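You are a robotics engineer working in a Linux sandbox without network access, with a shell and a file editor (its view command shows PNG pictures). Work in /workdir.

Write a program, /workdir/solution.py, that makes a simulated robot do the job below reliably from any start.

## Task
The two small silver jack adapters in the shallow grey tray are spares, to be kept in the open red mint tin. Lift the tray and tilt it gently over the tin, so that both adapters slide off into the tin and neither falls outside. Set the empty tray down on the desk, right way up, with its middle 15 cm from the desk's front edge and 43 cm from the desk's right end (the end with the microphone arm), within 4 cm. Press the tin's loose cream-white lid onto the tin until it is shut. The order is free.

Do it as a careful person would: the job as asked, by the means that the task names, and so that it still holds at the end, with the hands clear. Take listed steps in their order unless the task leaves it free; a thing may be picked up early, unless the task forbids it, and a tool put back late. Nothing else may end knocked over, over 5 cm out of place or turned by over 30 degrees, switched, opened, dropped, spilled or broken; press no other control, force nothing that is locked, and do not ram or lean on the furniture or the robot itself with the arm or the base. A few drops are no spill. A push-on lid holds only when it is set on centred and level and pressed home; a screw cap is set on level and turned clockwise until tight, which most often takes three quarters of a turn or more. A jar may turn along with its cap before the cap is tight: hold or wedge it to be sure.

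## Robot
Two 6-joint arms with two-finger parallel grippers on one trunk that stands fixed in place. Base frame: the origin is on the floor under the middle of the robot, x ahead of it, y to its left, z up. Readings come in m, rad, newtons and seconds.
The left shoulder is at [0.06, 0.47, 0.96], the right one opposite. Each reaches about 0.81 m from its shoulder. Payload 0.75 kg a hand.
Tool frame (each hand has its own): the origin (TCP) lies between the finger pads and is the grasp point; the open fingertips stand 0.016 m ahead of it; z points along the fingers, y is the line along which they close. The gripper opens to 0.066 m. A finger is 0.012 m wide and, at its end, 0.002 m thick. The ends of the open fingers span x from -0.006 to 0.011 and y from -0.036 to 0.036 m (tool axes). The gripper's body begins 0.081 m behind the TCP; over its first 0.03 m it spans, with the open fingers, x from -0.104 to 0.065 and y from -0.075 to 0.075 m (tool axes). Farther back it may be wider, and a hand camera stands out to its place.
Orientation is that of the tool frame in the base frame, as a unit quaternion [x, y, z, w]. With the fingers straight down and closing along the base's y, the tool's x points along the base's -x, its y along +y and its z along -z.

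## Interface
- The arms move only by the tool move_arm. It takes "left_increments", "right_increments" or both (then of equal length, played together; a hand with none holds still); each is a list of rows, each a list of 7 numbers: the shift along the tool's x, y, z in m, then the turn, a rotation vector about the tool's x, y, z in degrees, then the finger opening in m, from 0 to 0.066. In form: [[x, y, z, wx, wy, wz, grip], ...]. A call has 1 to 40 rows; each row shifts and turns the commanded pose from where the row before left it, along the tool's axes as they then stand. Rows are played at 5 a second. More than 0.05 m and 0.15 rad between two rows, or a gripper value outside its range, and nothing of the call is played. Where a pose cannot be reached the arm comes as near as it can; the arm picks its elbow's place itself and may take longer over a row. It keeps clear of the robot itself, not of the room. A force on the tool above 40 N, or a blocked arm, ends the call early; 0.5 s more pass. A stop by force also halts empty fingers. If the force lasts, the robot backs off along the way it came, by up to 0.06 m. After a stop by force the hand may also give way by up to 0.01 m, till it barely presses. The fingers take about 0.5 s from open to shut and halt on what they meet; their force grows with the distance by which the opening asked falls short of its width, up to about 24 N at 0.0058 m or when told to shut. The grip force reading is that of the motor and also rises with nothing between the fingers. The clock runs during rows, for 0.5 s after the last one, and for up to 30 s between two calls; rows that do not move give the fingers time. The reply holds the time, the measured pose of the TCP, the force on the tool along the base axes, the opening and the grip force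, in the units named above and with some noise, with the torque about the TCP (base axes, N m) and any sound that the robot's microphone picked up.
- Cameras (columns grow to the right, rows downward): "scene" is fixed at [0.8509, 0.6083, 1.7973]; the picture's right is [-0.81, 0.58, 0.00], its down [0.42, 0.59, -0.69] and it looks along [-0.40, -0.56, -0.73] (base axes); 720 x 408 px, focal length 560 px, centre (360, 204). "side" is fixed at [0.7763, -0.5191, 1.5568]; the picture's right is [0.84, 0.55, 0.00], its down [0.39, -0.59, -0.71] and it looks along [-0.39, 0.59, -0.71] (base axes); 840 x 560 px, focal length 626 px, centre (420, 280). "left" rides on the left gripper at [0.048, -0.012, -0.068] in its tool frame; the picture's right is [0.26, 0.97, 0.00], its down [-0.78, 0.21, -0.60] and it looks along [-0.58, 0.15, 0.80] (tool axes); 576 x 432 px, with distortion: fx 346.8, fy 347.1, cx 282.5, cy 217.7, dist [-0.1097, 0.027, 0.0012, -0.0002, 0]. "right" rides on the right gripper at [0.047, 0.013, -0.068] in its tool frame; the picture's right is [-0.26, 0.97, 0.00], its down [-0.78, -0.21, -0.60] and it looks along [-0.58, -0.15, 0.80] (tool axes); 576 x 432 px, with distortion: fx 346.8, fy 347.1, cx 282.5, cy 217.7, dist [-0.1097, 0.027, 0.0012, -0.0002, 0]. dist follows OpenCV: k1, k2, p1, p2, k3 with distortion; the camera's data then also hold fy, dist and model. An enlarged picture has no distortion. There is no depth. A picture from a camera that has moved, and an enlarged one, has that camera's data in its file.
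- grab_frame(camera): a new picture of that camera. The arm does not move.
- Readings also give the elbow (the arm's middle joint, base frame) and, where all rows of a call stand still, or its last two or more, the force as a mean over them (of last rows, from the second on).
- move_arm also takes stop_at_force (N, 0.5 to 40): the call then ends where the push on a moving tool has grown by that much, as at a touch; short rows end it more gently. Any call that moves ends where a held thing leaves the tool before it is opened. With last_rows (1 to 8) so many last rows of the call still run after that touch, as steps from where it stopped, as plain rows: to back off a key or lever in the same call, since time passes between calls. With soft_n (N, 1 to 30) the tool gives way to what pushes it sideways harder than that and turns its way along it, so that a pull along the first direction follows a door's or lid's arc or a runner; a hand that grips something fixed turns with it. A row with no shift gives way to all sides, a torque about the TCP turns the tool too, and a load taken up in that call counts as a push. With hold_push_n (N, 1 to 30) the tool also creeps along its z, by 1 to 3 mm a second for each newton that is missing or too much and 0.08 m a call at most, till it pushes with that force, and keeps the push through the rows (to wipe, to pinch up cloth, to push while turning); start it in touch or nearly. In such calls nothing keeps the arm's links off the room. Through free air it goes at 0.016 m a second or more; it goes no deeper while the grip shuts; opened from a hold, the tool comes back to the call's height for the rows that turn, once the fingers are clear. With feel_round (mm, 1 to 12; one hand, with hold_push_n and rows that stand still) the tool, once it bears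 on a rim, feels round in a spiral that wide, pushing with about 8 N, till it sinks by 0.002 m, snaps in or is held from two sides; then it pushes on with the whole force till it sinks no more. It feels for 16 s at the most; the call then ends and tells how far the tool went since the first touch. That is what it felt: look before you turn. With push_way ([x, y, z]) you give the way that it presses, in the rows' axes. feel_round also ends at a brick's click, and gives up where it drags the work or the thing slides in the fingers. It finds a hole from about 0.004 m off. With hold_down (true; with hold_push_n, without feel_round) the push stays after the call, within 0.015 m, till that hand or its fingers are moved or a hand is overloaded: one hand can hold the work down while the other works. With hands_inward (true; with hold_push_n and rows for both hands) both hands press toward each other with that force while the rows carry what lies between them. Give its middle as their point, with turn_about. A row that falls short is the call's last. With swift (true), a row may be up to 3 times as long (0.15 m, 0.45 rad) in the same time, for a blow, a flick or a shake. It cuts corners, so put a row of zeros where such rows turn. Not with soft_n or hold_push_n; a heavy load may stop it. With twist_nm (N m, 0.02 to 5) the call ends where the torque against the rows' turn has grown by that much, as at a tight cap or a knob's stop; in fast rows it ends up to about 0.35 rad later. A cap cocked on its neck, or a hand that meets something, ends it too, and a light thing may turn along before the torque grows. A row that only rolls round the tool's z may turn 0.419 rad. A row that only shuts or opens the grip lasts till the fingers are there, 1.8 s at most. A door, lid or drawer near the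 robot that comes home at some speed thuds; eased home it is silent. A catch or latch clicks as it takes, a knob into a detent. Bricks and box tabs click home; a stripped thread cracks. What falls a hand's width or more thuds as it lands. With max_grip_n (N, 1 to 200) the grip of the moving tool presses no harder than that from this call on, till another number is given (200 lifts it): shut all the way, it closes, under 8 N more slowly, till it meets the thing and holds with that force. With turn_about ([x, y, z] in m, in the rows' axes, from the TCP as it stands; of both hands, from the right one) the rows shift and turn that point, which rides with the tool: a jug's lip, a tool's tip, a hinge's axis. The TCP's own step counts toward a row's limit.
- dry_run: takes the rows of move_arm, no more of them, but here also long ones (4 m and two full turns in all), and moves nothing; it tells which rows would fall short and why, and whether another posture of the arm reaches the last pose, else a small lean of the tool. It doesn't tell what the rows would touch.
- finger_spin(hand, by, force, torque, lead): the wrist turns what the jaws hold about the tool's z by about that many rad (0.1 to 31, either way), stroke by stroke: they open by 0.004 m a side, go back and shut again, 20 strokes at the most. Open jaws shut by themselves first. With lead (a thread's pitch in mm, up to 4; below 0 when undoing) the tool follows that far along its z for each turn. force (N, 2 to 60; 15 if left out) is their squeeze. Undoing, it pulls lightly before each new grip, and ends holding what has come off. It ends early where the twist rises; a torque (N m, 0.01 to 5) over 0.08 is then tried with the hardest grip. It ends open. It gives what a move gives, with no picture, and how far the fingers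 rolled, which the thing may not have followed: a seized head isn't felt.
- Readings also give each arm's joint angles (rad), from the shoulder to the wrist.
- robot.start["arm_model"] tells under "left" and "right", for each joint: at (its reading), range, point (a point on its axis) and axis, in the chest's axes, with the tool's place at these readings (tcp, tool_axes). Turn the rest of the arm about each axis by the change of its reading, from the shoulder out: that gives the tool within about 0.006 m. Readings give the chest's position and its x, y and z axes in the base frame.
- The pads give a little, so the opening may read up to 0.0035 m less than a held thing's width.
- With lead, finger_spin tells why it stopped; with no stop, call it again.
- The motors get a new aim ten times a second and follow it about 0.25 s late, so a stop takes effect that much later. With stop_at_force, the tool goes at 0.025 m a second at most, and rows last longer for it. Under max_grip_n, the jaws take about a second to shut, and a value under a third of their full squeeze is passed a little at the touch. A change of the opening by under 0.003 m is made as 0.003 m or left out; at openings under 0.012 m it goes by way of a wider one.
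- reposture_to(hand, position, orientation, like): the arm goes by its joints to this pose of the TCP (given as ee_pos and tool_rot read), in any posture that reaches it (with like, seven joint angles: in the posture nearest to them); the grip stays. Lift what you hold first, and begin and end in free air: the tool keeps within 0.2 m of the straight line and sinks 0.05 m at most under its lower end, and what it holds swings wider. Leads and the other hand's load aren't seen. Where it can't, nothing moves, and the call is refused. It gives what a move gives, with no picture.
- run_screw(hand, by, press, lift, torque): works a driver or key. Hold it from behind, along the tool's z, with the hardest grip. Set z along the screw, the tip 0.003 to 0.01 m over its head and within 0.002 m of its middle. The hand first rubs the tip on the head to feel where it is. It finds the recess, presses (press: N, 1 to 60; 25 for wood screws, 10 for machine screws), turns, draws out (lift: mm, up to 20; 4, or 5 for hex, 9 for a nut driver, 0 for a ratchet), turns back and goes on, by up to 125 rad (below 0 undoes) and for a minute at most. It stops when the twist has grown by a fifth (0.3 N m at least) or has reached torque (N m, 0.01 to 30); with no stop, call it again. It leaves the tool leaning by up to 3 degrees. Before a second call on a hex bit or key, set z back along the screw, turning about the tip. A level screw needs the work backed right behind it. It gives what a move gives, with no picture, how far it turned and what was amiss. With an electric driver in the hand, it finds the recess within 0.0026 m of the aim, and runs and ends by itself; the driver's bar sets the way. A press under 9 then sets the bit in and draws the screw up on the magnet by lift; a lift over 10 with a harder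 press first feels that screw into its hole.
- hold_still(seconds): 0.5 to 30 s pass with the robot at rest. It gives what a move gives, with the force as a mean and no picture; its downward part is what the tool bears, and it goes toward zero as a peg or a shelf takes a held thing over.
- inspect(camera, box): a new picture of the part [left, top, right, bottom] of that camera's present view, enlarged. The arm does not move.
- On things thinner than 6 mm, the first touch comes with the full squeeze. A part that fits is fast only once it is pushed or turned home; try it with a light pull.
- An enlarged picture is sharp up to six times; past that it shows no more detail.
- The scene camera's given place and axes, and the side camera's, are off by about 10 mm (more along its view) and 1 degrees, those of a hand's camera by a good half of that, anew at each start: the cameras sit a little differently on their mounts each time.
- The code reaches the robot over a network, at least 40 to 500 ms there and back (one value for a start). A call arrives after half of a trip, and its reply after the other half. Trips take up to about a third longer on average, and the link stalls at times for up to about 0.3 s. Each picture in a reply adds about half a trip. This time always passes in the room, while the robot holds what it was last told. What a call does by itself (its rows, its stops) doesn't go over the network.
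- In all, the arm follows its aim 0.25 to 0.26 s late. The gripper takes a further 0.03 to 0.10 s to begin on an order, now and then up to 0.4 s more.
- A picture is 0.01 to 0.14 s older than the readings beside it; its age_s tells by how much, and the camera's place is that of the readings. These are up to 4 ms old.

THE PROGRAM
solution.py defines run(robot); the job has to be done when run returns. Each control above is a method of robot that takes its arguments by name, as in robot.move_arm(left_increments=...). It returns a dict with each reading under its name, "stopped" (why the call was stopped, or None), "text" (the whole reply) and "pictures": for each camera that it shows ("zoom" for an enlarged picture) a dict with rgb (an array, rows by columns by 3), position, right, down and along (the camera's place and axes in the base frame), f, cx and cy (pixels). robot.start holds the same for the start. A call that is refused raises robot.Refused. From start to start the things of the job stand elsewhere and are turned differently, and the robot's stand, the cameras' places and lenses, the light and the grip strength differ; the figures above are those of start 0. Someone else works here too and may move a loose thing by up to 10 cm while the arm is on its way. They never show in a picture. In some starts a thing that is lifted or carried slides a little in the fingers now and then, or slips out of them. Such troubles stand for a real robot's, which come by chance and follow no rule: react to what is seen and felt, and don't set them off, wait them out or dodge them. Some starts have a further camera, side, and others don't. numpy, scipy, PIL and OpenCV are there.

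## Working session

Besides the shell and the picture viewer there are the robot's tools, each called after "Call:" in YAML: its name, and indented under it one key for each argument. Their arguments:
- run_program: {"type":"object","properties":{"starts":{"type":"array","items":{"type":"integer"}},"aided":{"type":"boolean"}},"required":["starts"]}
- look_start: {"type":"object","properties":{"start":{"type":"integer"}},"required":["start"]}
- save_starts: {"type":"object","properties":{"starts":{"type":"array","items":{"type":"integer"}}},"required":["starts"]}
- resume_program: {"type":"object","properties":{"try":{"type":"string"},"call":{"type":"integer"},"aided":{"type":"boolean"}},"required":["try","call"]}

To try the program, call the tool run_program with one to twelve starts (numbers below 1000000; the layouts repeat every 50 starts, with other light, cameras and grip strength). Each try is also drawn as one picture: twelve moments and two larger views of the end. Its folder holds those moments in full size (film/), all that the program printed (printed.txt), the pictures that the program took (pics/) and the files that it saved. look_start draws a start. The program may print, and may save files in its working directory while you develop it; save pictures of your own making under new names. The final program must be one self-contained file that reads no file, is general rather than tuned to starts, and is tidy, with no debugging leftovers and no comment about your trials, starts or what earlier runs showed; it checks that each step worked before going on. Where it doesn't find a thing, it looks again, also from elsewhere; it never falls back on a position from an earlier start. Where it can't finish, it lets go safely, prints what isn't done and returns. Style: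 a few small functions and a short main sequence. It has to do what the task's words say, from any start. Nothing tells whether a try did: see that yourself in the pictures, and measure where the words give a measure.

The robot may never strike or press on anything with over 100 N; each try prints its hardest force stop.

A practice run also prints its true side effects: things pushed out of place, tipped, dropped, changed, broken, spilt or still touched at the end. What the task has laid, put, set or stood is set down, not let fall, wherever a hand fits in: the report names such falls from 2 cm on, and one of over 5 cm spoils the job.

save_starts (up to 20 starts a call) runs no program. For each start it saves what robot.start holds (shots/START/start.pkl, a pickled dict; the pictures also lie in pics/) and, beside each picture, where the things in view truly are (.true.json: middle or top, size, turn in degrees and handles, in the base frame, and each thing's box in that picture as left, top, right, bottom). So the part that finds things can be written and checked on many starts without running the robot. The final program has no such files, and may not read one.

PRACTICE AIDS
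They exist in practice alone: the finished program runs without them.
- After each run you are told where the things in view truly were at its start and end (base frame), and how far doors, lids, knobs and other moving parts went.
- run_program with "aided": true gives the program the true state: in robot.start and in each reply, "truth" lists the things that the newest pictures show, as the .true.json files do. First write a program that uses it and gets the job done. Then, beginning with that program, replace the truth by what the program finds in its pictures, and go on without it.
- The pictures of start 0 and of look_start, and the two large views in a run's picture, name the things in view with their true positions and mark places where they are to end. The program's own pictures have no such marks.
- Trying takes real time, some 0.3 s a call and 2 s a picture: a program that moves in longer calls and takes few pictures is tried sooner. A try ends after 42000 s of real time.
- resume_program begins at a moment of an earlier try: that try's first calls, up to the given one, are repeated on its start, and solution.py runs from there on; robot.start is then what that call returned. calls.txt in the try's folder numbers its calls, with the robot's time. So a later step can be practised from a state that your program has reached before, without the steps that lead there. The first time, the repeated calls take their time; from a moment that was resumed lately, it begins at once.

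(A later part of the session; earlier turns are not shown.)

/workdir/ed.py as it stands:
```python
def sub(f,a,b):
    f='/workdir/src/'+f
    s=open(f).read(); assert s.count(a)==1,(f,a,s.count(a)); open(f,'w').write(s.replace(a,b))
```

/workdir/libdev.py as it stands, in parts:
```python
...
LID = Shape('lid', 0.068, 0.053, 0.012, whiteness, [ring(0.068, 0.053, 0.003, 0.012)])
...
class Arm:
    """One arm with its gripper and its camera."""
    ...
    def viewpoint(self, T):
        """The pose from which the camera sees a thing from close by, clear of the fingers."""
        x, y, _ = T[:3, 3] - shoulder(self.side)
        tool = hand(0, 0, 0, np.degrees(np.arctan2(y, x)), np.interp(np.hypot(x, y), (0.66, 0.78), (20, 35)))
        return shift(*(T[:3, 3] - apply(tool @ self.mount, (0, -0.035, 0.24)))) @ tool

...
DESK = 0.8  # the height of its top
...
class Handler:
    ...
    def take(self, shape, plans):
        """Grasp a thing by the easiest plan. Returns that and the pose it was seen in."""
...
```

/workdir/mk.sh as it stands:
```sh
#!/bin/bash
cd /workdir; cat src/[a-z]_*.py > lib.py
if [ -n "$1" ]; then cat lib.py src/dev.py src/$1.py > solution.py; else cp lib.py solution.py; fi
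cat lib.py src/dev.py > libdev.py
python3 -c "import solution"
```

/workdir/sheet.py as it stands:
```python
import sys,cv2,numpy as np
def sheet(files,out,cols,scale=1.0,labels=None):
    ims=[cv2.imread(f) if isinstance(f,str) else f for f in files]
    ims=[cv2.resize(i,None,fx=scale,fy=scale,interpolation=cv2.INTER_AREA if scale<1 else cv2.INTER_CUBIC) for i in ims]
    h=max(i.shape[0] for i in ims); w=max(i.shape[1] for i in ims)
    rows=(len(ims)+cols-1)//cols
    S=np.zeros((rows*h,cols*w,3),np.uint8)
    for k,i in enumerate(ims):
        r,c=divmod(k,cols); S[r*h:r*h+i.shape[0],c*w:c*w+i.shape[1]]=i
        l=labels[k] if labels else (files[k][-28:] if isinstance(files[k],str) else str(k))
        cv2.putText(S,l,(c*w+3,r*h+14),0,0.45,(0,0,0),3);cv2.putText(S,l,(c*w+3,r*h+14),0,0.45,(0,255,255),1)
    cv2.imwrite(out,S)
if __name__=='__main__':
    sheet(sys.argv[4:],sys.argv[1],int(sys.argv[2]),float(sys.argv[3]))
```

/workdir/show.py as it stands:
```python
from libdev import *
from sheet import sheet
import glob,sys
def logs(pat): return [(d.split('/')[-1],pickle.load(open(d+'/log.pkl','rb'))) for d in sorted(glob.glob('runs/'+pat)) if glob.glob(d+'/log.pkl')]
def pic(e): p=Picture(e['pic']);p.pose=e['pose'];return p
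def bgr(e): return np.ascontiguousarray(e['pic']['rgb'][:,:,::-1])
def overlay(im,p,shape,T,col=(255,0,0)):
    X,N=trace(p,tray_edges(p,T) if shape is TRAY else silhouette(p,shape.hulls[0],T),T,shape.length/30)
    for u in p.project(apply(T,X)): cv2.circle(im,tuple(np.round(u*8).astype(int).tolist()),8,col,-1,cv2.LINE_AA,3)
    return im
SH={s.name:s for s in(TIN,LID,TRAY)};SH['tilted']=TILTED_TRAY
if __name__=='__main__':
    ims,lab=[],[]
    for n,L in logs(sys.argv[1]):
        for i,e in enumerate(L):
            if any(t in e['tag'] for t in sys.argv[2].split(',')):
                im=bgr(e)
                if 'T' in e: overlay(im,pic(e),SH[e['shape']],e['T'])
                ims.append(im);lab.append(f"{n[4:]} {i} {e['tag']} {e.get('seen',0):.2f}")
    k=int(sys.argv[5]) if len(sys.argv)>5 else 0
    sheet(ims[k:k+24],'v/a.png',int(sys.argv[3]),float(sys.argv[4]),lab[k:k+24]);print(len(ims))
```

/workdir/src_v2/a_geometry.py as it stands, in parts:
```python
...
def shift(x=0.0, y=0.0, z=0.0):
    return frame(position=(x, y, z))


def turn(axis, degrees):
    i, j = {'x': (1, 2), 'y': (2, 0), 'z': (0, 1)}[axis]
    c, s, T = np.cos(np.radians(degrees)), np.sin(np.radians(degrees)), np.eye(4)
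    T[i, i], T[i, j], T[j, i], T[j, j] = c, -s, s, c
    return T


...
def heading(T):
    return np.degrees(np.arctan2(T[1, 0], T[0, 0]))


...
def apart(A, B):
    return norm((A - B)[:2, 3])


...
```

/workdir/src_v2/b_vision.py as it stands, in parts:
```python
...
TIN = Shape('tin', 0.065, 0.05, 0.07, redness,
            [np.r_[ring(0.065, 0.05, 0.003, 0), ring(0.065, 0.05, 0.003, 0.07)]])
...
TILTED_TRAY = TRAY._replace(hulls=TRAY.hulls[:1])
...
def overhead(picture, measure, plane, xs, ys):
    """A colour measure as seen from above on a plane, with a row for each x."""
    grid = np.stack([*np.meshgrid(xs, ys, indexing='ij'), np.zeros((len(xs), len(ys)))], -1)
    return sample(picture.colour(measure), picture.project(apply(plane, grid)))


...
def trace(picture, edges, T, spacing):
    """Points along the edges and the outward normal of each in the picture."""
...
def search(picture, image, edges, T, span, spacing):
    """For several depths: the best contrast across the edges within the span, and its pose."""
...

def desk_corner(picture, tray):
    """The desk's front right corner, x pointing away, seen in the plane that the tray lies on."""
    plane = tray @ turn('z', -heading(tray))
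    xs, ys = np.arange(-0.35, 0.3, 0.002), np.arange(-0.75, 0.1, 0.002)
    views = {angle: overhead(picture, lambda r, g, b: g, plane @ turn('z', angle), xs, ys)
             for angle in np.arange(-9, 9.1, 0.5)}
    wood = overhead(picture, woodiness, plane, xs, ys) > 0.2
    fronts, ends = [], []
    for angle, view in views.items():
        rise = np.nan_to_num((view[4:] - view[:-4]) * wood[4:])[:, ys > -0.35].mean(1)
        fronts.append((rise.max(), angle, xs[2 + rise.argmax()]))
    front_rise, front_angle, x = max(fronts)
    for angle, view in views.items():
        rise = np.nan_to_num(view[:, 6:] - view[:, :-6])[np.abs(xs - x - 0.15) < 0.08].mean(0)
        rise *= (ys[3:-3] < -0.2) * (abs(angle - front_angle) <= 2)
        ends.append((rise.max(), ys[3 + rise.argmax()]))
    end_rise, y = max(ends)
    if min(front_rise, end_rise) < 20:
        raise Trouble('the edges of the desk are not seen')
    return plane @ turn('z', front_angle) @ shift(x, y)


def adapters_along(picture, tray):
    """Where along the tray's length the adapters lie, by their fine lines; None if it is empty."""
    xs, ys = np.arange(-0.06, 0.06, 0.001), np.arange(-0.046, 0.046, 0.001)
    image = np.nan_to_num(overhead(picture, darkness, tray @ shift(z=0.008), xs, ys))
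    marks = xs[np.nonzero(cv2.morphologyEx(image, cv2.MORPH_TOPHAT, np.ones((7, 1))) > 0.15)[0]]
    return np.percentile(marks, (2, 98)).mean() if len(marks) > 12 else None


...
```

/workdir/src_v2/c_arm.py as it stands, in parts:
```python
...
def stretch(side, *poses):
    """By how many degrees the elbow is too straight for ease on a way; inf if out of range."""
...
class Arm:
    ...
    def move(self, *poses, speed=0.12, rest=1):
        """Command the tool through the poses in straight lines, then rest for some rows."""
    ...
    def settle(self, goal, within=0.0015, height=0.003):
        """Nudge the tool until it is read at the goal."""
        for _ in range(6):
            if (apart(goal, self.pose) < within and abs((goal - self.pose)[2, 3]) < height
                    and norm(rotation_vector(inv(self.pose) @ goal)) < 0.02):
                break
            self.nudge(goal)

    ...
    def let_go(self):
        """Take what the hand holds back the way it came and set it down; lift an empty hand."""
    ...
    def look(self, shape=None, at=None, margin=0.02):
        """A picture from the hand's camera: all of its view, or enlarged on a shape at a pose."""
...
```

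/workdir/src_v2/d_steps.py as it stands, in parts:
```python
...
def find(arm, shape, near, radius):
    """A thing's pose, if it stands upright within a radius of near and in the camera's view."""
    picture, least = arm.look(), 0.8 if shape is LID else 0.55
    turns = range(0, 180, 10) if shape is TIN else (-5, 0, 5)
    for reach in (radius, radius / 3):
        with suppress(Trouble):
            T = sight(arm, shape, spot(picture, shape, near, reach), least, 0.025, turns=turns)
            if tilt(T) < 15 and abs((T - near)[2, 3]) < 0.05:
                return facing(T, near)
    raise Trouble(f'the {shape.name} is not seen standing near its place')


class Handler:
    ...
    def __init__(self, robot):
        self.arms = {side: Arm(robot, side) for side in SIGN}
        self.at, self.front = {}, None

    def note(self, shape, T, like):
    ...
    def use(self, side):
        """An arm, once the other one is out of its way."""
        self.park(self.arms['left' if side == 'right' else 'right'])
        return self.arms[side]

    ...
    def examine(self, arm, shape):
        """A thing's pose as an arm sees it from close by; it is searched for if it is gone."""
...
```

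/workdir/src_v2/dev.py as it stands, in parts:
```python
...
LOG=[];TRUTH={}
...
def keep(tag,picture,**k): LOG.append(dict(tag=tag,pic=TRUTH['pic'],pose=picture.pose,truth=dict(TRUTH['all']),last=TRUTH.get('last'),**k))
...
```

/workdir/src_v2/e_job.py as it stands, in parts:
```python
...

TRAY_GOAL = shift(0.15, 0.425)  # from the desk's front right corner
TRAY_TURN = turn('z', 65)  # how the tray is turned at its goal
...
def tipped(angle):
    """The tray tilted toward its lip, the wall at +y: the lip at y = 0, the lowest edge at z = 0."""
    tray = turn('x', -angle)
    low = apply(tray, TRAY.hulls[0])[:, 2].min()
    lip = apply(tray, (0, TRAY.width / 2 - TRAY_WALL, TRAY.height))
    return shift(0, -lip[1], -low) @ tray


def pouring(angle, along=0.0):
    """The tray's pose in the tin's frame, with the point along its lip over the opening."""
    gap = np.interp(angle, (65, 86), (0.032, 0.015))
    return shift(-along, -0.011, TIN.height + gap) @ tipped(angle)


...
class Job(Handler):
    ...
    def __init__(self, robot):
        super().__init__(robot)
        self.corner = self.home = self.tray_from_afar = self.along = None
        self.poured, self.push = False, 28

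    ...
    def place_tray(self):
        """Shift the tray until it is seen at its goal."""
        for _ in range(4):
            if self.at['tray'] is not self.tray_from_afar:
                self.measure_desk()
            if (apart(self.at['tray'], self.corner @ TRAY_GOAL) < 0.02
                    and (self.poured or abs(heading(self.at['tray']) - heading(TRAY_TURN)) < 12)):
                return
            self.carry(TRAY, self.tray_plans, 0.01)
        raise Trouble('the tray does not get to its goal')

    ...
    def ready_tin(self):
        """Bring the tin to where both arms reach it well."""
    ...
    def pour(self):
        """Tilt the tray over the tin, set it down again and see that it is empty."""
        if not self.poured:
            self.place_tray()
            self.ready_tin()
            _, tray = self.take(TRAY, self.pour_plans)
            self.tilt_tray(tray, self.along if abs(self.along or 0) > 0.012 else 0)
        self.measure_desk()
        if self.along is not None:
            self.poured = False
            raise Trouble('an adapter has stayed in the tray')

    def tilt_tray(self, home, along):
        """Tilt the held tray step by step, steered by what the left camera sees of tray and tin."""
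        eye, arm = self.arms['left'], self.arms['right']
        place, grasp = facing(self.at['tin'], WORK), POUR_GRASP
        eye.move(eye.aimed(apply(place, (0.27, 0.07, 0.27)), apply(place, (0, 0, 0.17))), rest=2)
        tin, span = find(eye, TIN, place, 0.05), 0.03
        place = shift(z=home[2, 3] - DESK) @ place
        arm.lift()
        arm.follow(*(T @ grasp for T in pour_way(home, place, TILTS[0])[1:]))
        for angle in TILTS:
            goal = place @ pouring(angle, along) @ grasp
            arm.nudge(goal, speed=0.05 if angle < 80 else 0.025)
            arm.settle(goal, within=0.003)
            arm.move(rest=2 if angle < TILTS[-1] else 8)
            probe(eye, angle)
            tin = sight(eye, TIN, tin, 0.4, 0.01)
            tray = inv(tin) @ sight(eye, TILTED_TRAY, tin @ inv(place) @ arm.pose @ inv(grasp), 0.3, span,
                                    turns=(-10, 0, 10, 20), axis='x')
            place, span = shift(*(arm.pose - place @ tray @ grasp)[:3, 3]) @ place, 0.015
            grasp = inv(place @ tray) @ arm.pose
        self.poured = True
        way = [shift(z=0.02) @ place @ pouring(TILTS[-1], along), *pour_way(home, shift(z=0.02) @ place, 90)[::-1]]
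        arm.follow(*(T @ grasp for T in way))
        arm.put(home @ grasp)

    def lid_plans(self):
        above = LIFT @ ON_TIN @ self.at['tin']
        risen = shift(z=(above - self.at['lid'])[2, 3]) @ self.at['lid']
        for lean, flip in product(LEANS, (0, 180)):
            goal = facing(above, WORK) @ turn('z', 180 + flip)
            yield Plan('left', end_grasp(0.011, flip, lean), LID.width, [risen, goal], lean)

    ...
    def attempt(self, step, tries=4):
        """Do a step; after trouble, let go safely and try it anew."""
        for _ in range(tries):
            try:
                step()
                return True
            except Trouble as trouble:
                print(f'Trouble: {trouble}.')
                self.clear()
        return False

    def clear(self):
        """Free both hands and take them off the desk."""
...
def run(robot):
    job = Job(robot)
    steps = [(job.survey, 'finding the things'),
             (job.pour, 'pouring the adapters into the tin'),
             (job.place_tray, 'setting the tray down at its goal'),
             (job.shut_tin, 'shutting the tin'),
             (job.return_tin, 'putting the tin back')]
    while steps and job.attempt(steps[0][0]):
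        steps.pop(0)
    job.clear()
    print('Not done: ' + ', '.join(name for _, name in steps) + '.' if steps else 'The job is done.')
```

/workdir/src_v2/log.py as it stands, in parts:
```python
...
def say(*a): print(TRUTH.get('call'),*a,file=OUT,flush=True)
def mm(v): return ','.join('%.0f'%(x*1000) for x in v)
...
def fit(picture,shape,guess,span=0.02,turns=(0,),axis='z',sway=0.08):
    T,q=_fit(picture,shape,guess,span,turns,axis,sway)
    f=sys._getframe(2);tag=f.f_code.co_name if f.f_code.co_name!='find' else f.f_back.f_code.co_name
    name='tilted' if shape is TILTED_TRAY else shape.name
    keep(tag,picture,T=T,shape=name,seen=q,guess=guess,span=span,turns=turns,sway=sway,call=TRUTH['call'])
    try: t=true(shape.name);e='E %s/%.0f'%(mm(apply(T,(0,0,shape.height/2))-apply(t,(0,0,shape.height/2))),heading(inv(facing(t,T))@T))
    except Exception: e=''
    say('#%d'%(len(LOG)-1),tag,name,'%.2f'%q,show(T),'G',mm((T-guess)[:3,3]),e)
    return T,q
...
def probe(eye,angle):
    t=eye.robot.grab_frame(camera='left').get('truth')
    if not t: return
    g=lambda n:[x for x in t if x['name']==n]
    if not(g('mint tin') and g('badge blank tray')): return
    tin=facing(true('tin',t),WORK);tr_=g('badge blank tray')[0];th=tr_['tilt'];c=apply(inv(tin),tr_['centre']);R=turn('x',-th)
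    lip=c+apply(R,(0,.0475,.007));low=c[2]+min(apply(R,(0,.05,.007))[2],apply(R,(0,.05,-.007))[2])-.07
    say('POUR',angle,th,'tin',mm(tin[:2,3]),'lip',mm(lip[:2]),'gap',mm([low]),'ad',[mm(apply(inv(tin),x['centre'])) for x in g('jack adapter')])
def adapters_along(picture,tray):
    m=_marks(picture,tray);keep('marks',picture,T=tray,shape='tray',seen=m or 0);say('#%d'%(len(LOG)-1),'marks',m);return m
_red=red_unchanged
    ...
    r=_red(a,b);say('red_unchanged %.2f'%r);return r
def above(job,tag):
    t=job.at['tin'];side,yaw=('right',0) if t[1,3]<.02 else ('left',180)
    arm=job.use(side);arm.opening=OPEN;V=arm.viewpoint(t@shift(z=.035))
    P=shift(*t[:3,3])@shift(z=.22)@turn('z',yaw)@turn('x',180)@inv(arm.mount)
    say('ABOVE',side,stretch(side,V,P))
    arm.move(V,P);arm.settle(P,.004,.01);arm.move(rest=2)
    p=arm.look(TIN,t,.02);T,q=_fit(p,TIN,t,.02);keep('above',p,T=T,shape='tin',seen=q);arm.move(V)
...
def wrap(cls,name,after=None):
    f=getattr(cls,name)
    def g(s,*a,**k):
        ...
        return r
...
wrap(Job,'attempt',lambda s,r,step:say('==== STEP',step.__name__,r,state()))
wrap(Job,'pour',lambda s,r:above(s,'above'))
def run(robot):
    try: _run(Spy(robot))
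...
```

```bash
cd /workdir; python3 - <<'E'
import glob,re,ast
for f in sorted(glob.glob('runs/0*/trace.txt')):
    rows=[]
    for l in open(f):
        m=re.search(r'POUR (\d+) (\d+) .*lip (-?\d+),(-?\d+) gap (-?\d+) ad (\[.*\])',l)
        if m:
            ad=[[int(v) for v in a.split(',')] for a in ast.literal_eval(m.group(6))]
            if len(ad)==2: rows.append((int(m.group(1)),int(m.group(2)),ad))
    if not rows: continue
    out=[]
    for k in (1,0):
        for a,b in zip(rows,rows[1:]):
            if a[2][k][2]>60 and b[2][k][2]<60: out.append('%s left %d-%d at %s -> %s'%('lower upper'.split()[k],a[1],b[1],a[2][k],b[2][k]));break
    print(f[5:-10],*out,sep=' | ')
E
```

```text
015_start3 | upper left 84-91 at [10, -20, 92] -> [-1, 10, 8] | lower left 107-114 at [-18, -17, 86] -> [-4, -5, 8]
016_start3 | upper left 91-99 at [16, -18, 94] -> [-2, 11, 8] | lower left 107-114 at [-9, -16, 84] -> [0, -12, 8]
019_start12 | upper left 100-107 at [15, -14, 93] -> [0, 9, 8] | lower left 107-115 at [-11, -19, 85] -> [7, -3, 8]
019_start18
019_start20
019_start36 | upper left 92-99 at [16, -18, 91] -> [3, 5, 8] | lower left 107-114 at [-7, -19, 88] -> [3, -10, 8]
019_start6 | upper left 82-91 at [17, -18, 88] -> [3, 17, 8] | lower left 106-113 at [-12, -12, 80] -> [3, -15, 8]
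028_start20 | upper left 86-93 at [21, -15, 93] -> [-4, 5, 8] | lower left 106-113 at [-15, -14, 84] -> [3, 15, 8]
033_start0 | upper left 86-93 at [11, -17, 96] -> [-5, 14, 8] | lower left 107-114 at [-17, -11, 92] -> [-2, 5, 8]
033_start18 | upper left 86-93 at [17, -17, 100] -> [-4, 5, 8] | lower left 107-114 at [-9, -11, 94] -> [2, 13, 8]
033_start36 | upper left 83-92 at [5, -26, 87] -> [1, 10, 8] | lower left 102-111 at [-19, -18, 85] -> [2, 14, 8]
033_start38 | upper left 86-93 at [19, -14, 98] -> [2, 8, 8] | lower left 100-108 at [-14, -7, 95] -> [1, 17, 8]
034_start0 | upper left 93-101 at [16, -8, 99] -> [-2, -12, 8] | lower left 107-114 at [-15, -10, 94] -> [2, -1, 8]
034_start18 | upper left 86-93 at [8, -15, 101] -> [-1, 14, 8] | lower left 107-114 at [-19, -10, 93] -> [-2, -1, 8]
034_start20 | upper left 84-93 at [13, -16, 93] -> [-3, 2, 8] | lower left 107-114 at [-18, -15, 94] -> [-5, 12, 8]
034_start36 | upper left 100-106 at [24, -14, 96] -> [92, 8, 4] | lower left 106-114 at [-5, -14, 94] -> [-7, 14, 9]
034_start6 | upper left 85-93 at [24, -14, 96] -> [-3, 10, 8] | lower left 107-114 at [-7, -12, 94] -> [-1, -13, 8]
```

```bash
cd /workdir; cat > t36.py <<'E'
from show import *
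D=pickle.load(open('marks.pkl','rb'));xs=np.arange(-66,66.);ys=np.arange(-46,46.)
def blob(im,k,th):
    lines=cv2.morphologyEx(im,cv2.MORPH_TOPHAT,np.ones((k,k)))>th
    m=cv2.morphologyEx(lines.astype(np.uint8),cv2.MORPH_CLOSE,np.ones((9,9)),borderValue=0)
    return cv2.morphologyEx(m,cv2.MORPH_OPEN,np.ones((5,5)),borderValue=0)
R=[]
for n,im,x in D:
    if len(x)!=2: continue
    i,j=np.nonzero(blob(im,9,.13));far=j<np.median(j)
    x=x[np.argsort(x[:,1])]
    R.append((xs[i[far]].mean()-x[0,0],xs[i[~far]].mean()-x[1,0],xs[i[far]].mean()-xs[i[~far]].mean(),x[0,0]-x[1,0],x[1,1]-x[0,1],xs[i].mean()-x[:,0].mean()))
    if R[-1][2]<14: print(n,np.round(R[-1]),x.round())
R=np.array(R);print(len(R),R.mean(0).round(1),R.std(0).round(1),R.min(0).round(1),R.max(0).round(1))
E
python3 t36.py
```

```text
61 [-0.3  2.8 21.6 24.7 10.2  0.5] [2.  2.  1.8 1.7 5.4 1.8] [-4.6 -2.9 15.  15.3  8.9 -3.3] [ 7.6  7.2 26.2 27.1 41.5  6.9]
```

```bash
cd /workdir; python3 - <<'E'
from ed import sub
sub('b_vision.py','''    """Where along the tray's length the adapters lie, by their fine lines; None if it is empty."""
    xs, ys = np.arange(-0.06, 0.06, 0.001), np.arange(-0.046, 0.046, 0.001)
    image = np.nan_to_num(overhead(picture, darkness, tray @ shift(z=0.008), xs, ys))
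    marks = xs[np.nonzero(cv2.morphologyEx(image, cv2.MORPH_TOPHAT, np.ones((7, 1))) > 0.15)[0]]
    return np.percentile(marks, (2, 98)).mean() if len(marks) > 12 else None
''','''    """The x of the adapter toward the tray's -y and of the other one; None if it is empty."""
    xs, ys = np.arange(-0.066, 0.066, 0.001), np.arange(-0.046, 0.046, 0.001)
    image = np.nan_to_num(overhead(picture, darkness, tray @ shift(z=0.008), xs, ys))
    lines = np.uint8(cv2.morphologyEx(image, cv2.MORPH_TOPHAT, np.ones((9, 9))) > 0.13)
    blob = cv2.morphologyEx(lines, cv2.MORPH_CLOSE, np.ones((9, 9)), borderValue=0)
    blob = cv2.morphologyEx(blob, cv2.MORPH_OPEN, np.ones((5, 5)), borderValue=0)
    x = xs[np.nonzero(blob.T)[1]]
    return [half.mean() for half in np.array_split(x, 2)] if len(x) > 80 else None


def dark_rings(picture, tin):
    """How many dark rings of adapters are seen on the tin's floor; each shows two or three."""
    xs, ys = np.arange(-0.03, 0.03, 0.0005), np.arange(-0.022, 0.022, 0.0005)
    image = overhead(picture, lambda r, g, b: -np.log(b + 40), tin @ shift(z=0.008), xs, ys)
    lines = cv2.morphologyEx(np.nan_to_num(image), cv2.MORPH_TOPHAT, np.ones((5, 1))) > 0.2
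    lines = cv2.morphologyEx(np.uint8(lines), cv2.MORPH_OPEN, np.ones((1, 3)))
    return cv2.connectedComponents(cv2.dilate(lines, np.ones((3, 3))))[0] - 1
''')
sub('b_vision.py',"    return plane @ turn('z', front_angle) @ shift(x, y)","    return plane @ turn('z', front_angle) @ shift(x, y - 0.008)  # the end is seen a little short")
sub('e_job.py',"shift(0.15, 0.425)","shift(0.15, 0.43)")
sub('e_job.py','''def pouring(angle, along=0.0):
    """The tray's pose in the tin's frame, with the point along its lip over the opening."""
    gap = np.interp(angle, (65, 86), (0.032, 0.015))
    return shift(-along, -0.011, TIN.height + gap) @ tipped(angle)
''','''def pouring(angle, along=None):
    """The tray's pose in the tin's frame, with the adapter that is due to leave over the opening.

    The one farther from the lip comes to lie on the other and leaves first.
    """
    first, second = along or (0, 0)
    x = first + (second - first) * np.interp(angle, (100, 114), (0.2, 0.8))
    gap = np.interp(angle, (65, 86), (0.032, 0.015))
    return shift(-x, -0.011, TIN.height + gap) @ tipped(angle)
''')
sub('e_job.py','''            if (apart(self.at['tray'], self.corner @ TRAY_GOAL) < 0.02
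                    and (self.poured or abs(heading(self.at['tray']) - heading(TRAY_TURN)) < 12)):
                return
''','''            miss = inv(self.corner @ TRAY_GOAL @ TRAY_TURN) @ self.at['tray']
            if norm(miss[:2, 3]) < 0.025 and (self.poured or abs(heading(miss)) < 12):
                return
''')
sub('e_job.py',"            self.tilt_tray(tray, self.along if abs(self.along or 0) > 0.012 else 0)","            self.tilt_tray(tray, self.along)")
sub('e_job.py',"            probe(eye, angle)\n","")
sub('e_job.py','''    def lid_plans(self):
''','''    def look_into_tin(self):
        """See from above whether both adapters lie in the tin."""
        arm = self.use('right' if self.at['tin'][1, 3] < 0.02 else 'left')
        tin = self.examine(arm, TIN)
        view, down = arm.command, turn('z', 0 if arm.side == 'right' else 180) @ turn('x', 180)
        for aside in (0, 0.01, -0.01):
            above = shift(*tin[:3, 3]) @ shift(aside, 0, 0.22) @ down @ inv(arm.mount)
            if self.both_in or stretch(arm.side, view, above) == np.inf:
                break
            arm.move(above)
            arm.settle(above, 0.004, 0.01)
            arm.move(rest=2)
            tin = sight(arm, TIN, tin, 0.5)
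            self.both_in = dark_rings(arm.look(TIN, tin), tin) >= 4
        arm.move(view)

    def lid_plans(self):
''')
sub('e_job.py',"        self.poured, self.push = False, 28","        self.poured = self.both_in = False\n        self.push = 28")
sub('e_job.py',"            except Trouble as trouble:\n                print","            except self.faults as trouble:\n                print")
sub('e_job.py',"                with suppress(Trouble):\n                    arm.let_go()","                with suppress(*self.faults):\n                    arm.let_go()")
sub('d_steps.py',"        self.at, self.front = {}, None\n","        self.at, self.front, self.faults = {}, None, (Trouble, robot.Refused)\n")
sub('e_job.py','''             (job.place_tray, 'setting the tray down at its goal'),
''','''             (job.place_tray, 'setting the tray down at its goal'),
             (job.look_into_tin, 'looking into the tin'),
''')
sub('e_job.py','''    while steps and job.attempt(steps[0][0]):
        steps.pop(0)
    job.clear()
    print('Not done: ' + ', '.join(name for _, name in steps) + '.' if steps else 'The job is done.')
''','''    try:
        while steps and job.attempt(steps[0][0]):
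            steps.pop(0)
    finally:
        job.clear()
    left = [name for _, name in steps] + ([] if job.both_in else ['seeing both adapters in the tin'])
    print(f'Not done: {", ".join(left)}.' if left else 'The job is done.')
''')
s=open('src/log.py').read()
a=s.index('def above(job,tag)');b=s.index('def desk_corner')
s=s[:a]+'''_rings=dark_rings
def dark_rings(picture,tin):
    n=_rings(picture,tin);keep('above',picture,T=tin,shape='tin',seen=n);say('#%d'%(len(LOG)-1),'rings',n);return n
_sight=sight
def sight(arm,shape,guess,least,span=0.02,**o):
    if shape is TILTED_TRAY: probe(arm,sys._getframe(1).f_locals['angle'])
    return _sight(arm,shape,guess,least,span,**o)
'''+s[b:]
s=s.replace("wrap(Job,'pour',lambda s,r:above(s,'above'))\n","")
s=s.replace("seen=m or 0);say('#%d'%(len(LOG)-1),'marks',m)","seen=m[0] if m else 0);say('#%d'%(len(LOG)-1),'marks',m and mm(m))")
s=s.replace("f=sys._getframe(2);tag=f.f_code.co_name if","f=sys._getframe(3);tag=f.f_code.co_name if")
open('src/log.py','w').write(s)
E
./mk.sh log; grep -n "front\b" src/*.py | head -20
```

```text
src/b_vision.py:193:    """The desk's front right corner, x pointing away, seen in the plane that the tray lies on."""
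src/d_steps.py:38:        self.at, self.front, self.faults = {}, None, (Trouble, robot.Refused)
src/d_steps.py:84:        x, y, z = np.vstack([apply(inv(self.front) @ T, HAND_BODY) for T in poses]).T
src/e_job.py:3:TRAY_GOAL = shift(0.15, 0.43)  # from the desk's front right corner
src/e_job.py:65:        self.front = shift(*self.tray_goal()[:3, 3]) @ shift(-0.15, 0.115)
src/e_job.py:66:        front, arm = self.front[0, 3], self.use('left')
src/e_job.py:67:        self.search(arm, LID, 0.2, shift(front + 0.1, 0.15, DESK))
src/e_job.py:68:        self.search(arm, TIN, 0.25, shift(front + 0.18, 0.05, DESK))
src/e_job.py:74:        front, end = near[:2, 3] - (0.16, 0.54) if self.corner is None else self.corner[:2, 3]
src/e_job.py:78:            ahead = 0.44 * np.tan(np.arctan2(front - x, 0.44) + np.radians(26))
```

```bash
cd /workdir; python3 - <<'E'
from ed import sub
s=open('src/e_job.py').read()
a=s.index('    def look_into_tin');b=s.index('    def lid_plans')
s=s[:a]+'''    def look_into_tin(self):
        """Whether both adapters are seen in the tin from straight above."""
        tin = self.at['tin']
        arm, yaw = (self.use('right'), 0) if tin[1, 3] < 0.02 else (self.use('left'), 180)
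        view, rings = arm.viewpoint(tin @ shift(z=TIN.height / 2)), 0
        arm.move(view, rest=0)
        for aside in (0, 0.01, -0.01):
            above = shift(*tin[:3, 3] + (aside, 0, 0.22)) @ turn('z', yaw) @ turn('x', 180) @ inv(arm.mount)
            if rings < 4 and stretch(arm.side, view, above) < np.inf:
                arm.move(above)
                arm.settle(above, 0.004, 0.01)
                arm.move(rest=2)
                with suppress(Trouble):
                    tin = sight(arm, TIN, tin, 0.5, 0.025)
                    rings = dark_rings(arm.look(TIN, tin), tin)
        arm.move(view, rest=0)
        return rings >= 4

'''+s[b:]
open('src/e_job.py','w').write(s)
sub('e_job.py',"             (job.look_into_tin, 'looking into the tin'),\n","")
sub('e_job.py','''            self.ready_tin()
        plan, T = self.take(LID, self.lid_plans)
''','''            self.ready_tin()
            self.both_in = self.both_in or self.look_into_tin()
        plan, T = self.take(LID, self.lid_plans)
''')
E
./mk.sh log; python3 - <<'E'
from libdev import *
import pickle
class R: pass
r=R();r.start=pickle.load(open('shots/0/start.pkl','rb'))
for side,yaw,ys in(('right',0,(-.1,-.05,0,.02)),('left',180,(.02,.05,.08,.12))):
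    a=Arm(r,side)
    for x in (.4,.43,.46,.5):
        o=[]
        for y in ys:
            tin=shift(x,y,DESK);view=a.viewpoint(tin@shift(z=.035));above=shift(*tin[:3,3]+(0,0,.22))@turn('z',yaw)@turn('x',180)@inv(a.mount)
            o.append((round(stretch(side,view,above),0),above[:3,3].round(2).tolist()))
        print(side,x,o)
E
```

```text
right 0.4 [(0, [0.4, -0.1, 0.94]), (0, [0.4, -0.05, 0.94]), (0, [0.4, 0.0, 0.94]), (0, [0.4, 0.02, 0.94])]
right 0.43 [(0, [0.43, -0.1, 0.94]), (0, [0.43, -0.05, 0.94]), (0, [0.43, 0.0, 0.94]), (0, [0.43, 0.02, 0.94])]
right 0.46 [(0, [0.46, -0.1, 0.94]), (0, [0.46, -0.05, 0.94]), (np.float64(1.0), [0.46, 0.0, 0.94]), (np.float64(7.0), [0.46, 0.02, 0.94])]
right 0.5 [(0, [0.5, -0.1, 0.94]), (np.float64(1.0), [0.5, -0.05, 0.94]), (np.float64(17.0), [0.5, 0.0, 0.94]), (inf, [0.5, 0.02, 0.94])]
left 0.4 [(0, [0.4, 0.02, 0.94]), (0, [0.4, 0.05, 0.94]), (0, [0.4, 0.08, 0.94]), (0, [0.4, 0.12, 0.94])]
left 0.43 [(0, [0.43, 0.02, 0.94]), (0, [0.43, 0.05, 0.94]), (0, [0.43, 0.08, 0.94]), (0, [0.43, 0.12, 0.94])]
left 0.46 [(0, [0.46, 0.02, 0.94]), (0, [0.46, 0.05, 0.94]), (0, [0.46, 0.08, 0.94]), (0, [0.46, 0.12, 0.94])]
left 0.5 [(np.float64(10.0), [0.5, 0.02, 0.94]), (np.float64(1.0), [0.5, 0.05, 0.94]), (0, [0.5, 0.08, 0.94]), (0, [0.5, 0.12, 0.94])]
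```

Call:
run_program:
  starts: [36,18,20,38,25,39]
  aided: true

```text
start 36: the program ran to its end; ended at 420 s after 314 calls; force stops 0; side effects: none; picture: runs/035_start36/film.png
truly, at the start (base frame, m): badge blank tray middle [0.5, -0.08, 0.807], turned -90.0 degrees; mint tin middle [0.565, 0.072, 0.835], turned -153.0 degrees; jack adapter middle [0.5, -0.096, 0.809], turned -90.0 degrees; jack adapter middle [0.509, -0.071, 0.809], turned -90.0 degrees; studio desk top [0.52, 0.09, 0.8], turned -90.0 degrees; microphone boom middle [0.522, -0.236, 1.223], turned to 45.0 degrees (shut -5.0, open 45.0); mint tin lid middle [0.5, 0.2, 0.806], turned -90.0 degrees
truly, at the end (base frame, m): badge blank tray middle [0.489, -0.205, 0.807], turned -120.0 degrees; mint tin middle [0.584, 0.055, 0.835], turned -154.0 degrees; jack adapter middle [0.586, 0.048, 0.808], turned 7.0 degrees; jack adapter middle [0.584, 0.067, 0.808], turned -153.0 degrees; studio desk top [0.52, 0.09, 0.8], turned -90.0 degrees; microphone arm middle [0.395, -0.529, 0.965], turned to -20.0 degrees (shut -20.0, open 80.0); headphones middle [0.521, 0.445, 0.842], turned -70.0 degrees; computer mouse middle [0.44, -0.38, 0.679], turned -98.0 degrees; microphone boom middle [0.522, -0.236, 1.223], turned to 45.0 degrees (shut -5.0, open 45.0); computer keyboard middle [0.409, 0.17, 0.667], turned -90.0 degrees; mint tin lid middle [0.584, 0.055, 0.876], turned -153.0 degrees
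truly, parts that move: microphone boom turns from -5 (shut) to 45 (open) degrees: 45 at the start, 45 to 45 on the way, 45 at the end; microphone arm turns from -20 (shut) to 80 (open) degrees: -20 at the start, -20 to -20 on the way, -20 at the end; space bar slides from 0 (shut) to 2 (open) mm: -0 at the start, -0 to -0 on the way, -0 at the end; function key slides from 0 (shut) to 2 (open) mm: -0 at the start, -0 to -0 on the way, -0 at the end; right alt key slides from 0 (shut) to 2 (open) mm: -0 at the start, -0 to -0 on the way, -0 at the end; left alt key slides from 0 (shut) to 2 (open) mm: -0 at the start, -0 to -0 on the way, -0 at the end; right control key slides from 0 (shut) to 2 (open) mm: -0 at the start, -0 to -0 on the way, -0 at the end; left control key slides from 0 (shut) to 2 (open) mm: -0 at the start, -0 to -0 on the way, -0 at the end
The job is done.

start 18: the program ran to its end; ended at 598 s after 475 calls; force stops 0; side effects: none; picture: runs/035_start18/film.png
truly, at the start (base frame, m): badge blank tray middle [0.5, -0.13, 0.807], turned -90.0 degrees; mint tin middle [0.422, 0.06, 0.835], turned 8.0 degrees; jack adapter middle [0.5, -0.146, 0.809], turned -90.0 degrees; jack adapter middle [0.509, -0.121, 0.809], turned -90.0 degrees; studio desk top [0.52, 0.04, 0.8], turned -90.0 degrees; microphone boom middle [0.522, -0.286, 1.223], turned to 45.0 degrees (shut -5.0, open 45.0); mint tin lid middle [0.5, 0.15, 0.806], turned -90.0 degrees
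truly, at the end (base frame, m): badge blank tray middle [0.486, -0.245, 0.807], turned -112.0 degrees; mint tin middle [0.448, 0.041, 0.835], turned -123.0 degrees; jack adapter middle [0.462, 0.035, 0.808], turned 58.0 degrees; jack adapter middle [0.44, 0.044, 0.808], turned 70.0 degrees; studio desk top [0.52, 0.04, 0.8], turned -90.0 degrees; headphones middle [0.521, 0.395, 0.842], turned -70.0 degrees; microphone arm middle [0.395, -0.579, 0.965], turned to -20.0 degrees (shut -20.0, open 80.0); mint tin lid middle [0.448, 0.041, 0.876], turned -125.0 degrees; space bar middle [0.367, 0.16, 0.678], slid to -0.0 (shut 0.0, open 0.002); microphone boom middle [0.522, -0.286, 1.223], turned to 45.0 degrees (shut -5.0, open 45.0); computer mouse middle [0.44, -0.43, 0.679], turned -98.0 degrees; right arrow key middle [0.367, -0.041, 0.678], slid to -0.0 (shut 0.0, open 0.002); down arrow key middle [0.367, -0.022, 0.678], slid to -0.0 (shut 0.0, open 0.002); right alt key middle [0.367, 0.084, 0.678], slid to -0.0 (shut 0.0, open 0.002); up arrow key middle [0.387, -0.022, 0.678], slid to -0.0 (shut 0.0, open 0.002); computer keyboard middle [0.409, 0.12, 0.667], turned -90.0 degrees
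truly, parts that move: microphone boom turns from -5 (shut) to 45 (open) degrees: 45 at the start, 45 to 45 on the way, 45 at the end; microphone arm turns from -20 (shut) to 80 (open) degrees: -20 at the start, -20 to -20 on the way, -20 at the end; function key slides from 0 (shut) to 2 (open) mm: -0 at the start, -0 to -0 on the way, -0 at the end; space bar slides from 0 (shut) to 2 (open) mm: -0 at the start, -0 to -0 on the way, -0 at the end; left alt key slides from 0 (shut) to 2 (open) mm: -0 at the start, -0 to -0 on the way, -0 at the end; left control key slides from 0 (shut) to 2 (open) mm: -0 at the start, -0 to -0 on the way, -0 at the end; right alt key slides from 0 (shut) to 2 (open) mm: -0 at the start, -0 to -0 on the way, -0 at the end; right control key slides from 0 (shut) to 2 (open) mm: -0 at the start, -0 to -0 on the way, -0 at the end
Trouble: the tray is not seen where it should be.
Trouble: the left arm stopped: stopped in row 1 (left hand): the held thing left the tool; the commanded pose is now the measured one.
Trouble: the left hand feels nothing to rest on.
Trouble: the left arm stopped: stopped in row 1 (left hand): the held thing left the tool; the commanded pose is now the measured one.
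Trouble: the tin is not seen where it should be.
Not done: shutting the tin, putting the tin back.

start 20: the program ran to its end; ended at 221 s after 147 calls; force stops 0; side effects: none; picture: runs/035_start20/film.png
truly, at the start (base frame, m): badge blank tray middle [0.4, -0.08, 0.807], turned -90.0 degrees; mint tin middle [0.358, 0.068, 0.835], turned -51.0 degrees; jack adapter middle [0.4, -0.096, 0.809], turned -90.0 degrees; jack adapter middle [0.409, -0.071, 0.809], turned -90.0 degrees; studio desk top [0.42, 0.09, 0.8], turned -90.0 degrees; microphone boom middle [0.422, -0.236, 1.223], turned to 45.0 degrees (shut -5.0, open 45.0); mint tin lid middle [0.4, 0.2, 0.806], turned -90.0 degrees; gate pedal footswitch middle [0.566, -0.092, 0.847], slid to -0.0 (shut 0.0, open 0.004); preamp power switch middle [0.632, -0.19, 0.911], turned to 38.0 degrees (shut 0.0, open 38.0); headphones middle [0.421, 0.444, 0.842], turned -70.0 degrees; chorus pedal footswitch middle [0.596, -0.017, 0.847], slid to -0.0 (shut 0.0, open 0.004)
truly, at the end (base frame, m): badge blank tray middle [0.382, -0.181, 0.807], turned -114.0 degrees; mint tin middle [0.416, -0.011, 0.835], turned -54.0 degrees; jack adapter middle [0.377, -0.184, 0.808], turned -109.0 degrees; jack adapter middle [0.395, -0.166, 0.808], turned -110.0 degrees; studio desk top [0.42, 0.09, 0.8], turned -90.0 degrees; microphone arm middle [0.294, -0.529, 0.965], turned to -20.0 degrees (shut -20.0, open 80.0); headphones middle [0.421, 0.444, 0.842], turned -70.0 degrees; mint tin lid middle [0.4, 0.2, 0.806], turned -90.0 degrees; microphone boom middle [0.422, -0.236, 1.223], turned to 45.0 degrees (shut -5.0, open 45.0); left alt key middle [0.267, 0.307, 0.678],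 slid to -0.0 (shut 0.0, open 0.002); function key middle [0.267, 0.282, 0.678], slid to -0.0 (shut 0.0, open 0.002); left control key middle [0.267, 0.336, 0.678], slid to -0.0 (shut 0.0, open 0.002); space bar middle [0.267, 0.21, 0.678], slid to -0.0 (shut 0.0, open 0.002); right alt key middle [0.267, 0.134, 0.678], slid to -0.0 (shut 0.0, open 0.002); computer keyboard middle [0.309, 0.17, 0.667], turned -90.0 degrees; right control key middle [0.267, 0.104, 0.678], slid to -0.0 (shut 0.0, open 0.002)
truly, parts that move: microphone boom turns from -5 (shut) to 45 (open) degrees: 45 at the start, 45 to 45 on the way, 45 at the end; gate pedal footswitch slides from 0 (shut) to 4 (open) mm: -0 at the start, -0 to -0 on the way, -0 at the end; preamp power switch turns from 0 (shut) to 38 (open) degrees: 38 at the start, 38 to 38 on the way, 38 at the end; chorus pedal footswitch slides from 0 (shut) to 4 (open) mm: -0 at the start, -0 to -0 on the way, -0 at the end; microphone arm turns from -20 (shut) to 80 (open) degrees: -20 at the start, -20 to -20 on the way, -20 at the end; space bar slides from 0 (shut) to 2 (open) mm: -0 at the start, -0 to -0 on the way, -0 at the end; right alt key slides from 0 (shut) to 2 (open) mm: -0 at the start, -0 to -0 on the way, -0 at the end; function key slides from 0 (shut) to 2 (open) mm: -0 at the start, -0 to -0 on the way, -0 at the end
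Trouble: the right hand has missed its grasp.
Trouble: the right arm stopped: stopped in row 4 (right hand): the held thing left the tool; the commanded pose is now the measured one.
Trouble: the right arm stopped: stopped in row 4 (right hand): the held thing left the tool; the commanded pose is now the measured one.
Trouble: the tin is not seen where it should be.
Not done: pouring the adapters into the tin, setting the tray down at its goal, shutting the tin, putting the tin back, seeing both adapters in the tin.

start 38: the program ran to its end; ended at 494 s after 393 calls; force stops 2, the hardest at 40 N; side effects: none; picture: runs/035_start38/film.png
truly, at the start (base frame, m): badge blank tray middle [0.4, -0.13, 0.807], turned -90.0 degrees; mint tin middle [0.547, 0.079, 0.835], turned -82.0 degrees; jack adapter middle [0.4, -0.146, 0.809], turned -90.0 degrees; jack adapter middle [0.409, -0.121, 0.809], turned -90.0 degrees; studio desk top [0.42, 0.04, 0.8], turned -90.0 degrees; microphone boom middle [0.422, -0.286, 1.223], turned to 45.0 degrees (shut -5.0, open 45.0); mint tin lid middle [0.4, 0.15, 0.806], turned -90.0 degrees; gate pedal footswitch middle [0.566, -0.142, 0.847], slid to -0.0 (shut 0.0, open 0.004); headphones middle [0.421, 0.394, 0.842], turned -70.0 degrees; chorus pedal footswitch middle [0.596, -0.067, 0.847], slid to -0.0 (shut 0.0, open 0.004); preamp power switch middle [0.632, -0.24, 0.911], turned to 38.0 degrees (shut 0.0, open 38.0)
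truly, at the end (base frame, m): badge blank tray middle [0.4, -0.247, 0.807], turned -109.0 degrees; mint tin middle [0.528, 0.081, 0.835], turned -83.0 degrees; jack adapter middle [0.519, 0.082, 0.808], turned -66.0 degrees; jack adapter middle [0.531, 0.081, 0.808], turned 118.0 degrees; studio desk top [0.42, 0.04, 0.8], turned -90.0 degrees; headphones middle [0.421, 0.394, 0.842], turned -70.0 degrees; microphone arm middle [0.294, -0.579, 0.965], turned to -20.0 degrees (shut -20.0, open 80.0); microphone boom middle [0.422, -0.286, 1.223], turned to 45.0 degrees (shut -5.0, open 45.0); space bar middle [0.267, 0.16, 0.678], slid to -0.0 (shut 0.0, open 0.002); right arrow key middle [0.267, -0.041, 0.678], slid to -0.0 (shut 0.0, open 0.002); mint tin lid middle [0.528, 0.081, 0.876], turned -82.0 degrees; gate pedal footswitch middle [0.566, -0.142, 0.847], slid to -0.0 (shut 0.0, open 0.004); down arrow key middle [0.267, -0.022, 0.678], slid to -0.0 (shut 0.0, open 0.002); computer keyboard middle [0.309, 0.12, 0.667], turned -90.0 degrees; right alt key middle [0.267, 0.084, 0.678], slid to -0.0 (shut 0.0, open 0.002); left arrow key middle [0.267, -0.002, 0.678], slid to -0.0 (shut 0.0, open 0.002)
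truly, parts that move: microphone boom turns from -5 (shut) to 45 (open) degrees: 45 at the start, 45 to 45 on the way, 45 at the end; gate pedal footswitch slides from 0 (shut) to 4 (open) mm: -0 at the start, -0 to -0 on the way, -0 at the end; chorus pedal footswitch slides from 0 (shut) to 4 (open) mm: -0 at the start, -0 to -0 on the way, -0 at the end; preamp power switch turns from 0 (shut) to 38 (open) degrees: 38 at the start, 38 to 38 on the way, 38 at the end; microphone arm turns from -20 (shut) to 80 (open) degrees: -20 at the start, -20 to -20 on the way, -20 at the end; function key slides from 0 (shut) to 2 (open) mm: -0 at the start, -0 to -0 on the way, -0 at the end; space bar slides from 0 (shut) to 2 (open) mm: -0 at the start, -0 to -0 on the way, -0 at the end; left alt key slides from 0 (shut) to 2 (open) mm: -0 at the start, -0 to -0 on the way, -0 at the end
Trouble: the tray is not seen where it should be.
Trouble: the right arm stopped: stopped in row 6 (right hand): the force on the tool passed its limit at 40 N (the readings are from after the stop); the commanded pose is now the measured one.
Trouble: the right arm stopped: stopped in row 7 (right hand): the arm was blocked; the commanded pose is now the measured one.
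The job is done.

start 25: the program ran to its end; ended at 209 s after 110 calls; force stops 0; side effects: none; picture: runs/035_start25/film.png
truly, at the start (base frame, m): badge blank tray middle [0.5, -0.18, 0.807], turned -90.0 degrees; mint tin middle [0.598, 0.013, 0.835], turned 69.0 degrees; jack adapter middle [0.5, -0.196, 0.809], turned -90.0 degrees; jack adapter middle [0.509, -0.171, 0.809], turned -90.0 degrees; studio desk top [0.52, -0.01, 0.8], turned -90.0 degrees; microphone boom middle [0.522, -0.336, 1.223], turned to 45.0 degrees (shut -5.0, open 45.0); mint tin lid middle [0.5, 0.1, 0.806], turned -90.0 degrees; headphones middle [0.521, 0.345, 0.842], turned -70.0 degrees
truly, at the end (base frame, m): badge blank tray middle [0.47, -0.287, 0.807], turned -120.0 degrees; mint tin middle [0.598, 0.013, 0.835], turned 69.0 degrees; jack adapter middle [0.462, -0.294, 0.808], turned -118.0 degrees; jack adapter middle [0.484, -0.276, 0.808], turned -120.0 degrees; studio desk top [0.52, -0.01, 0.8], turned -90.0 degrees; headphones middle [0.521, 0.345, 0.842], turned -70.0 degrees; right arrow key middle [0.367, -0.091, 0.678], slid to -0.0 (shut 0.0, open 0.002); down arrow key middle [0.367, -0.072, 0.678], slid to -0.0 (shut 0.0, open 0.002); mint tin lid middle [0.5, 0.1, 0.806], turned -90.0 degrees; headphone lead middle [0.495, 0.523, 0.808]; microphone arm middle [0.395, -0.629, 0.965], turned to -20.0 degrees (shut -20.0, open 80.0); up arrow key middle [0.387, -0.072, 0.678], slid to -0.0 (shut 0.0, open 0.002); left arrow key middle [0.367, -0.052, 0.678], slid to -0.0 (shut 0.0, open 0.002); microphone boom middle [0.522, -0.336, 1.223], turned to 45.0 degrees (shut -5.0, open 45.0); computer mouse middle [0.44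, -0.48, 0.679], turned -98.0 degrees; right control key middle [0.367, 0.004, 0.678], slid to -0.0 (shut 0.0, open 0.002)
truly, parts that move: microphone boom turns from -5 (shut) to 45 (open) degrees: 45 at the start, 45 to 45 on the way, 45 at the end; left alt key slides from 0 (shut) to 2 (open) mm: -0 at the start, -0 to -0 on the way, -0 at the end; left control key slides from 0 (shut) to 2 (open) mm: -0 at the start, -0 to -0 on the way, -0 at the end; function key slides from 0 (shut) to 2 (open) mm: -0 at the start, -0 to -0 on the way, -0 at the end; space bar slides from 0 (shut) to 2 (open) mm: -0 at the start, -0 to -0 on the way, -0 at the end; comma key slides from 0 (shut) to 2 (open) mm: -0 at the start, -0 to -0 on the way, -0 at the end; full stop key slides from 0 (shut) to 2 (open) mm: -0 at the start, -0 to -0 on the way, -0 at the end; right alt key slides from 0 (shut) to 2 (open) mm: -0 at the start, -0 to -0 on the way, -0 at the end
Trouble: the tin is out of reach.
Trouble: the tin is out of reach.
Trouble: the tin is out of reach.
Trouble: the tin is out of reach.
Not done: pouring the adapters into the tin, setting the tray down at its goal, shutting the tin, putting the tin back, seeing both adapters in the tin.

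start 39: the program ran to its end; ended at 424 s after 346 calls; force stops 1, the hardest at 40 N; side effects: none; picture: runs/035_start39/film.png
truly, at the start (base frame, m): badge blank tray middle [0.4, -0.13, 0.807], turned -90.0 degrees; mint tin middle [0.392, 0.032, 0.835], turned 87.0 degrees; jack adapter middle [0.4, -0.146, 0.809], turned -90.0 degrees; jack adapter middle [0.409, -0.121, 0.809], turned -90.0 degrees; studio desk top [0.42, 0.04, 0.8], turned -90.0 degrees; microphone boom middle [0.422, -0.286, 1.223], turned to 45.0 degrees (shut -5.0, open 45.0); mint tin lid middle [0.4, 0.15, 0.806], turned -90.0 degrees; gate pedal footswitch middle [0.566, -0.142, 0.847], slid to -0.0 (shut 0.0, open 0.004); headphones middle [0.421, 0.394, 0.842], turned -70.0 degrees; preamp power switch middle [0.632, -0.24, 0.911], turned to 38.0 degrees (shut 0.0, open 38.0); chorus pedal footswitch middle [0.596, -0.067, 0.847], slid to -0.0 (shut 0.0, open 0.004); pick box lid middle [0.62, 0.015, 0.849], turned -78.0 degrees
truly, at the end (base frame, m): badge blank tray middle [0.386, -0.236, 0.807], turned -116.0 degrees; mint tin middle [0.428, -0.007, 0.835], turned 87.0 degrees; jack adapter middle [0.416, -0.01, 0.808], turned 92.0 degrees; jack adapter middle [0.44, -0.002, 0.808], turned 89.0 degrees; studio desk top [0.42, 0.04, 0.8], turned -90.0 degrees; headphones middle [0.421, 0.394, 0.842], turned -70.0 degrees; microphone arm middle [0.294, -0.579, 0.965], turned to -20.0 degrees (shut -20.0, open 80.0); microphone boom middle [0.422, -0.286, 1.223], turned to 45.0 degrees (shut -5.0, open 45.0); mint tin lid middle [0.428, -0.007, 0.876], turned -95.0 degrees; space bar middle [0.267, 0.16, 0.678], slid to -0.0 (shut 0.0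, open 0.002); right arrow key middle [0.267, -0.041, 0.678], slid to -0.0 (shut 0.0, open 0.002); headphone lead middle [0.396, 0.573, 0.808]; gate pedal footswitch middle [0.566, -0.142, 0.847], slid to -0.0 (shut 0.0, open 0.004); down arrow key middle [0.267, -0.022, 0.678], slid to -0.0 (shut 0.0, open 0.002); left arrow key middle [0.267, -0.002, 0.678], slid to -0.0 (shut 0.0, open 0.002); computer keyboard middle [0.309, 0.12, 0.667], turned -90.0 degrees
truly, parts that move: microphone boom turns from -5 (shut) to 45 (open) degrees: 45 at the start, 45 to 45 on the way, 45 at the end; gate pedal footswitch slides from 0 (shut) to 4 (open) mm: -0 at the start, -0 to -0 on the way, -0 at the end; preamp power switch turns from 0 (shut) to 38 (open) degrees: 38 at the start, 38 to 38 on the way, 38 at the end; chorus pedal footswitch slides from 0 (shut) to 4 (open) mm: -0 at the start, -0 to -0 on the way, -0 at the end; microphone arm turns from -20 (shut) to 80 (open) degrees: -20 at the start, -20 to -20 on the way, -20 at the end; function key slides from 0 (shut) to 2 (open) mm: -0 at the start, -0 to -0 on the way, -0 at the end; space bar slides from 0 (shut) to 2 (open) mm: -0 at the start, -0 to -0 on the way, -0 at the end; right alt key slides from 0 (shut) to 2 (open) mm: -0 at the start, -0 to -0 on the way, -0 at the end
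Trouble: the lid is out of reach.
Trouble: the lid is out of reach.
Trouble: the lid is out of reach.
Trouble: the lid is out of reach.
Not done: putting the tin back.
```

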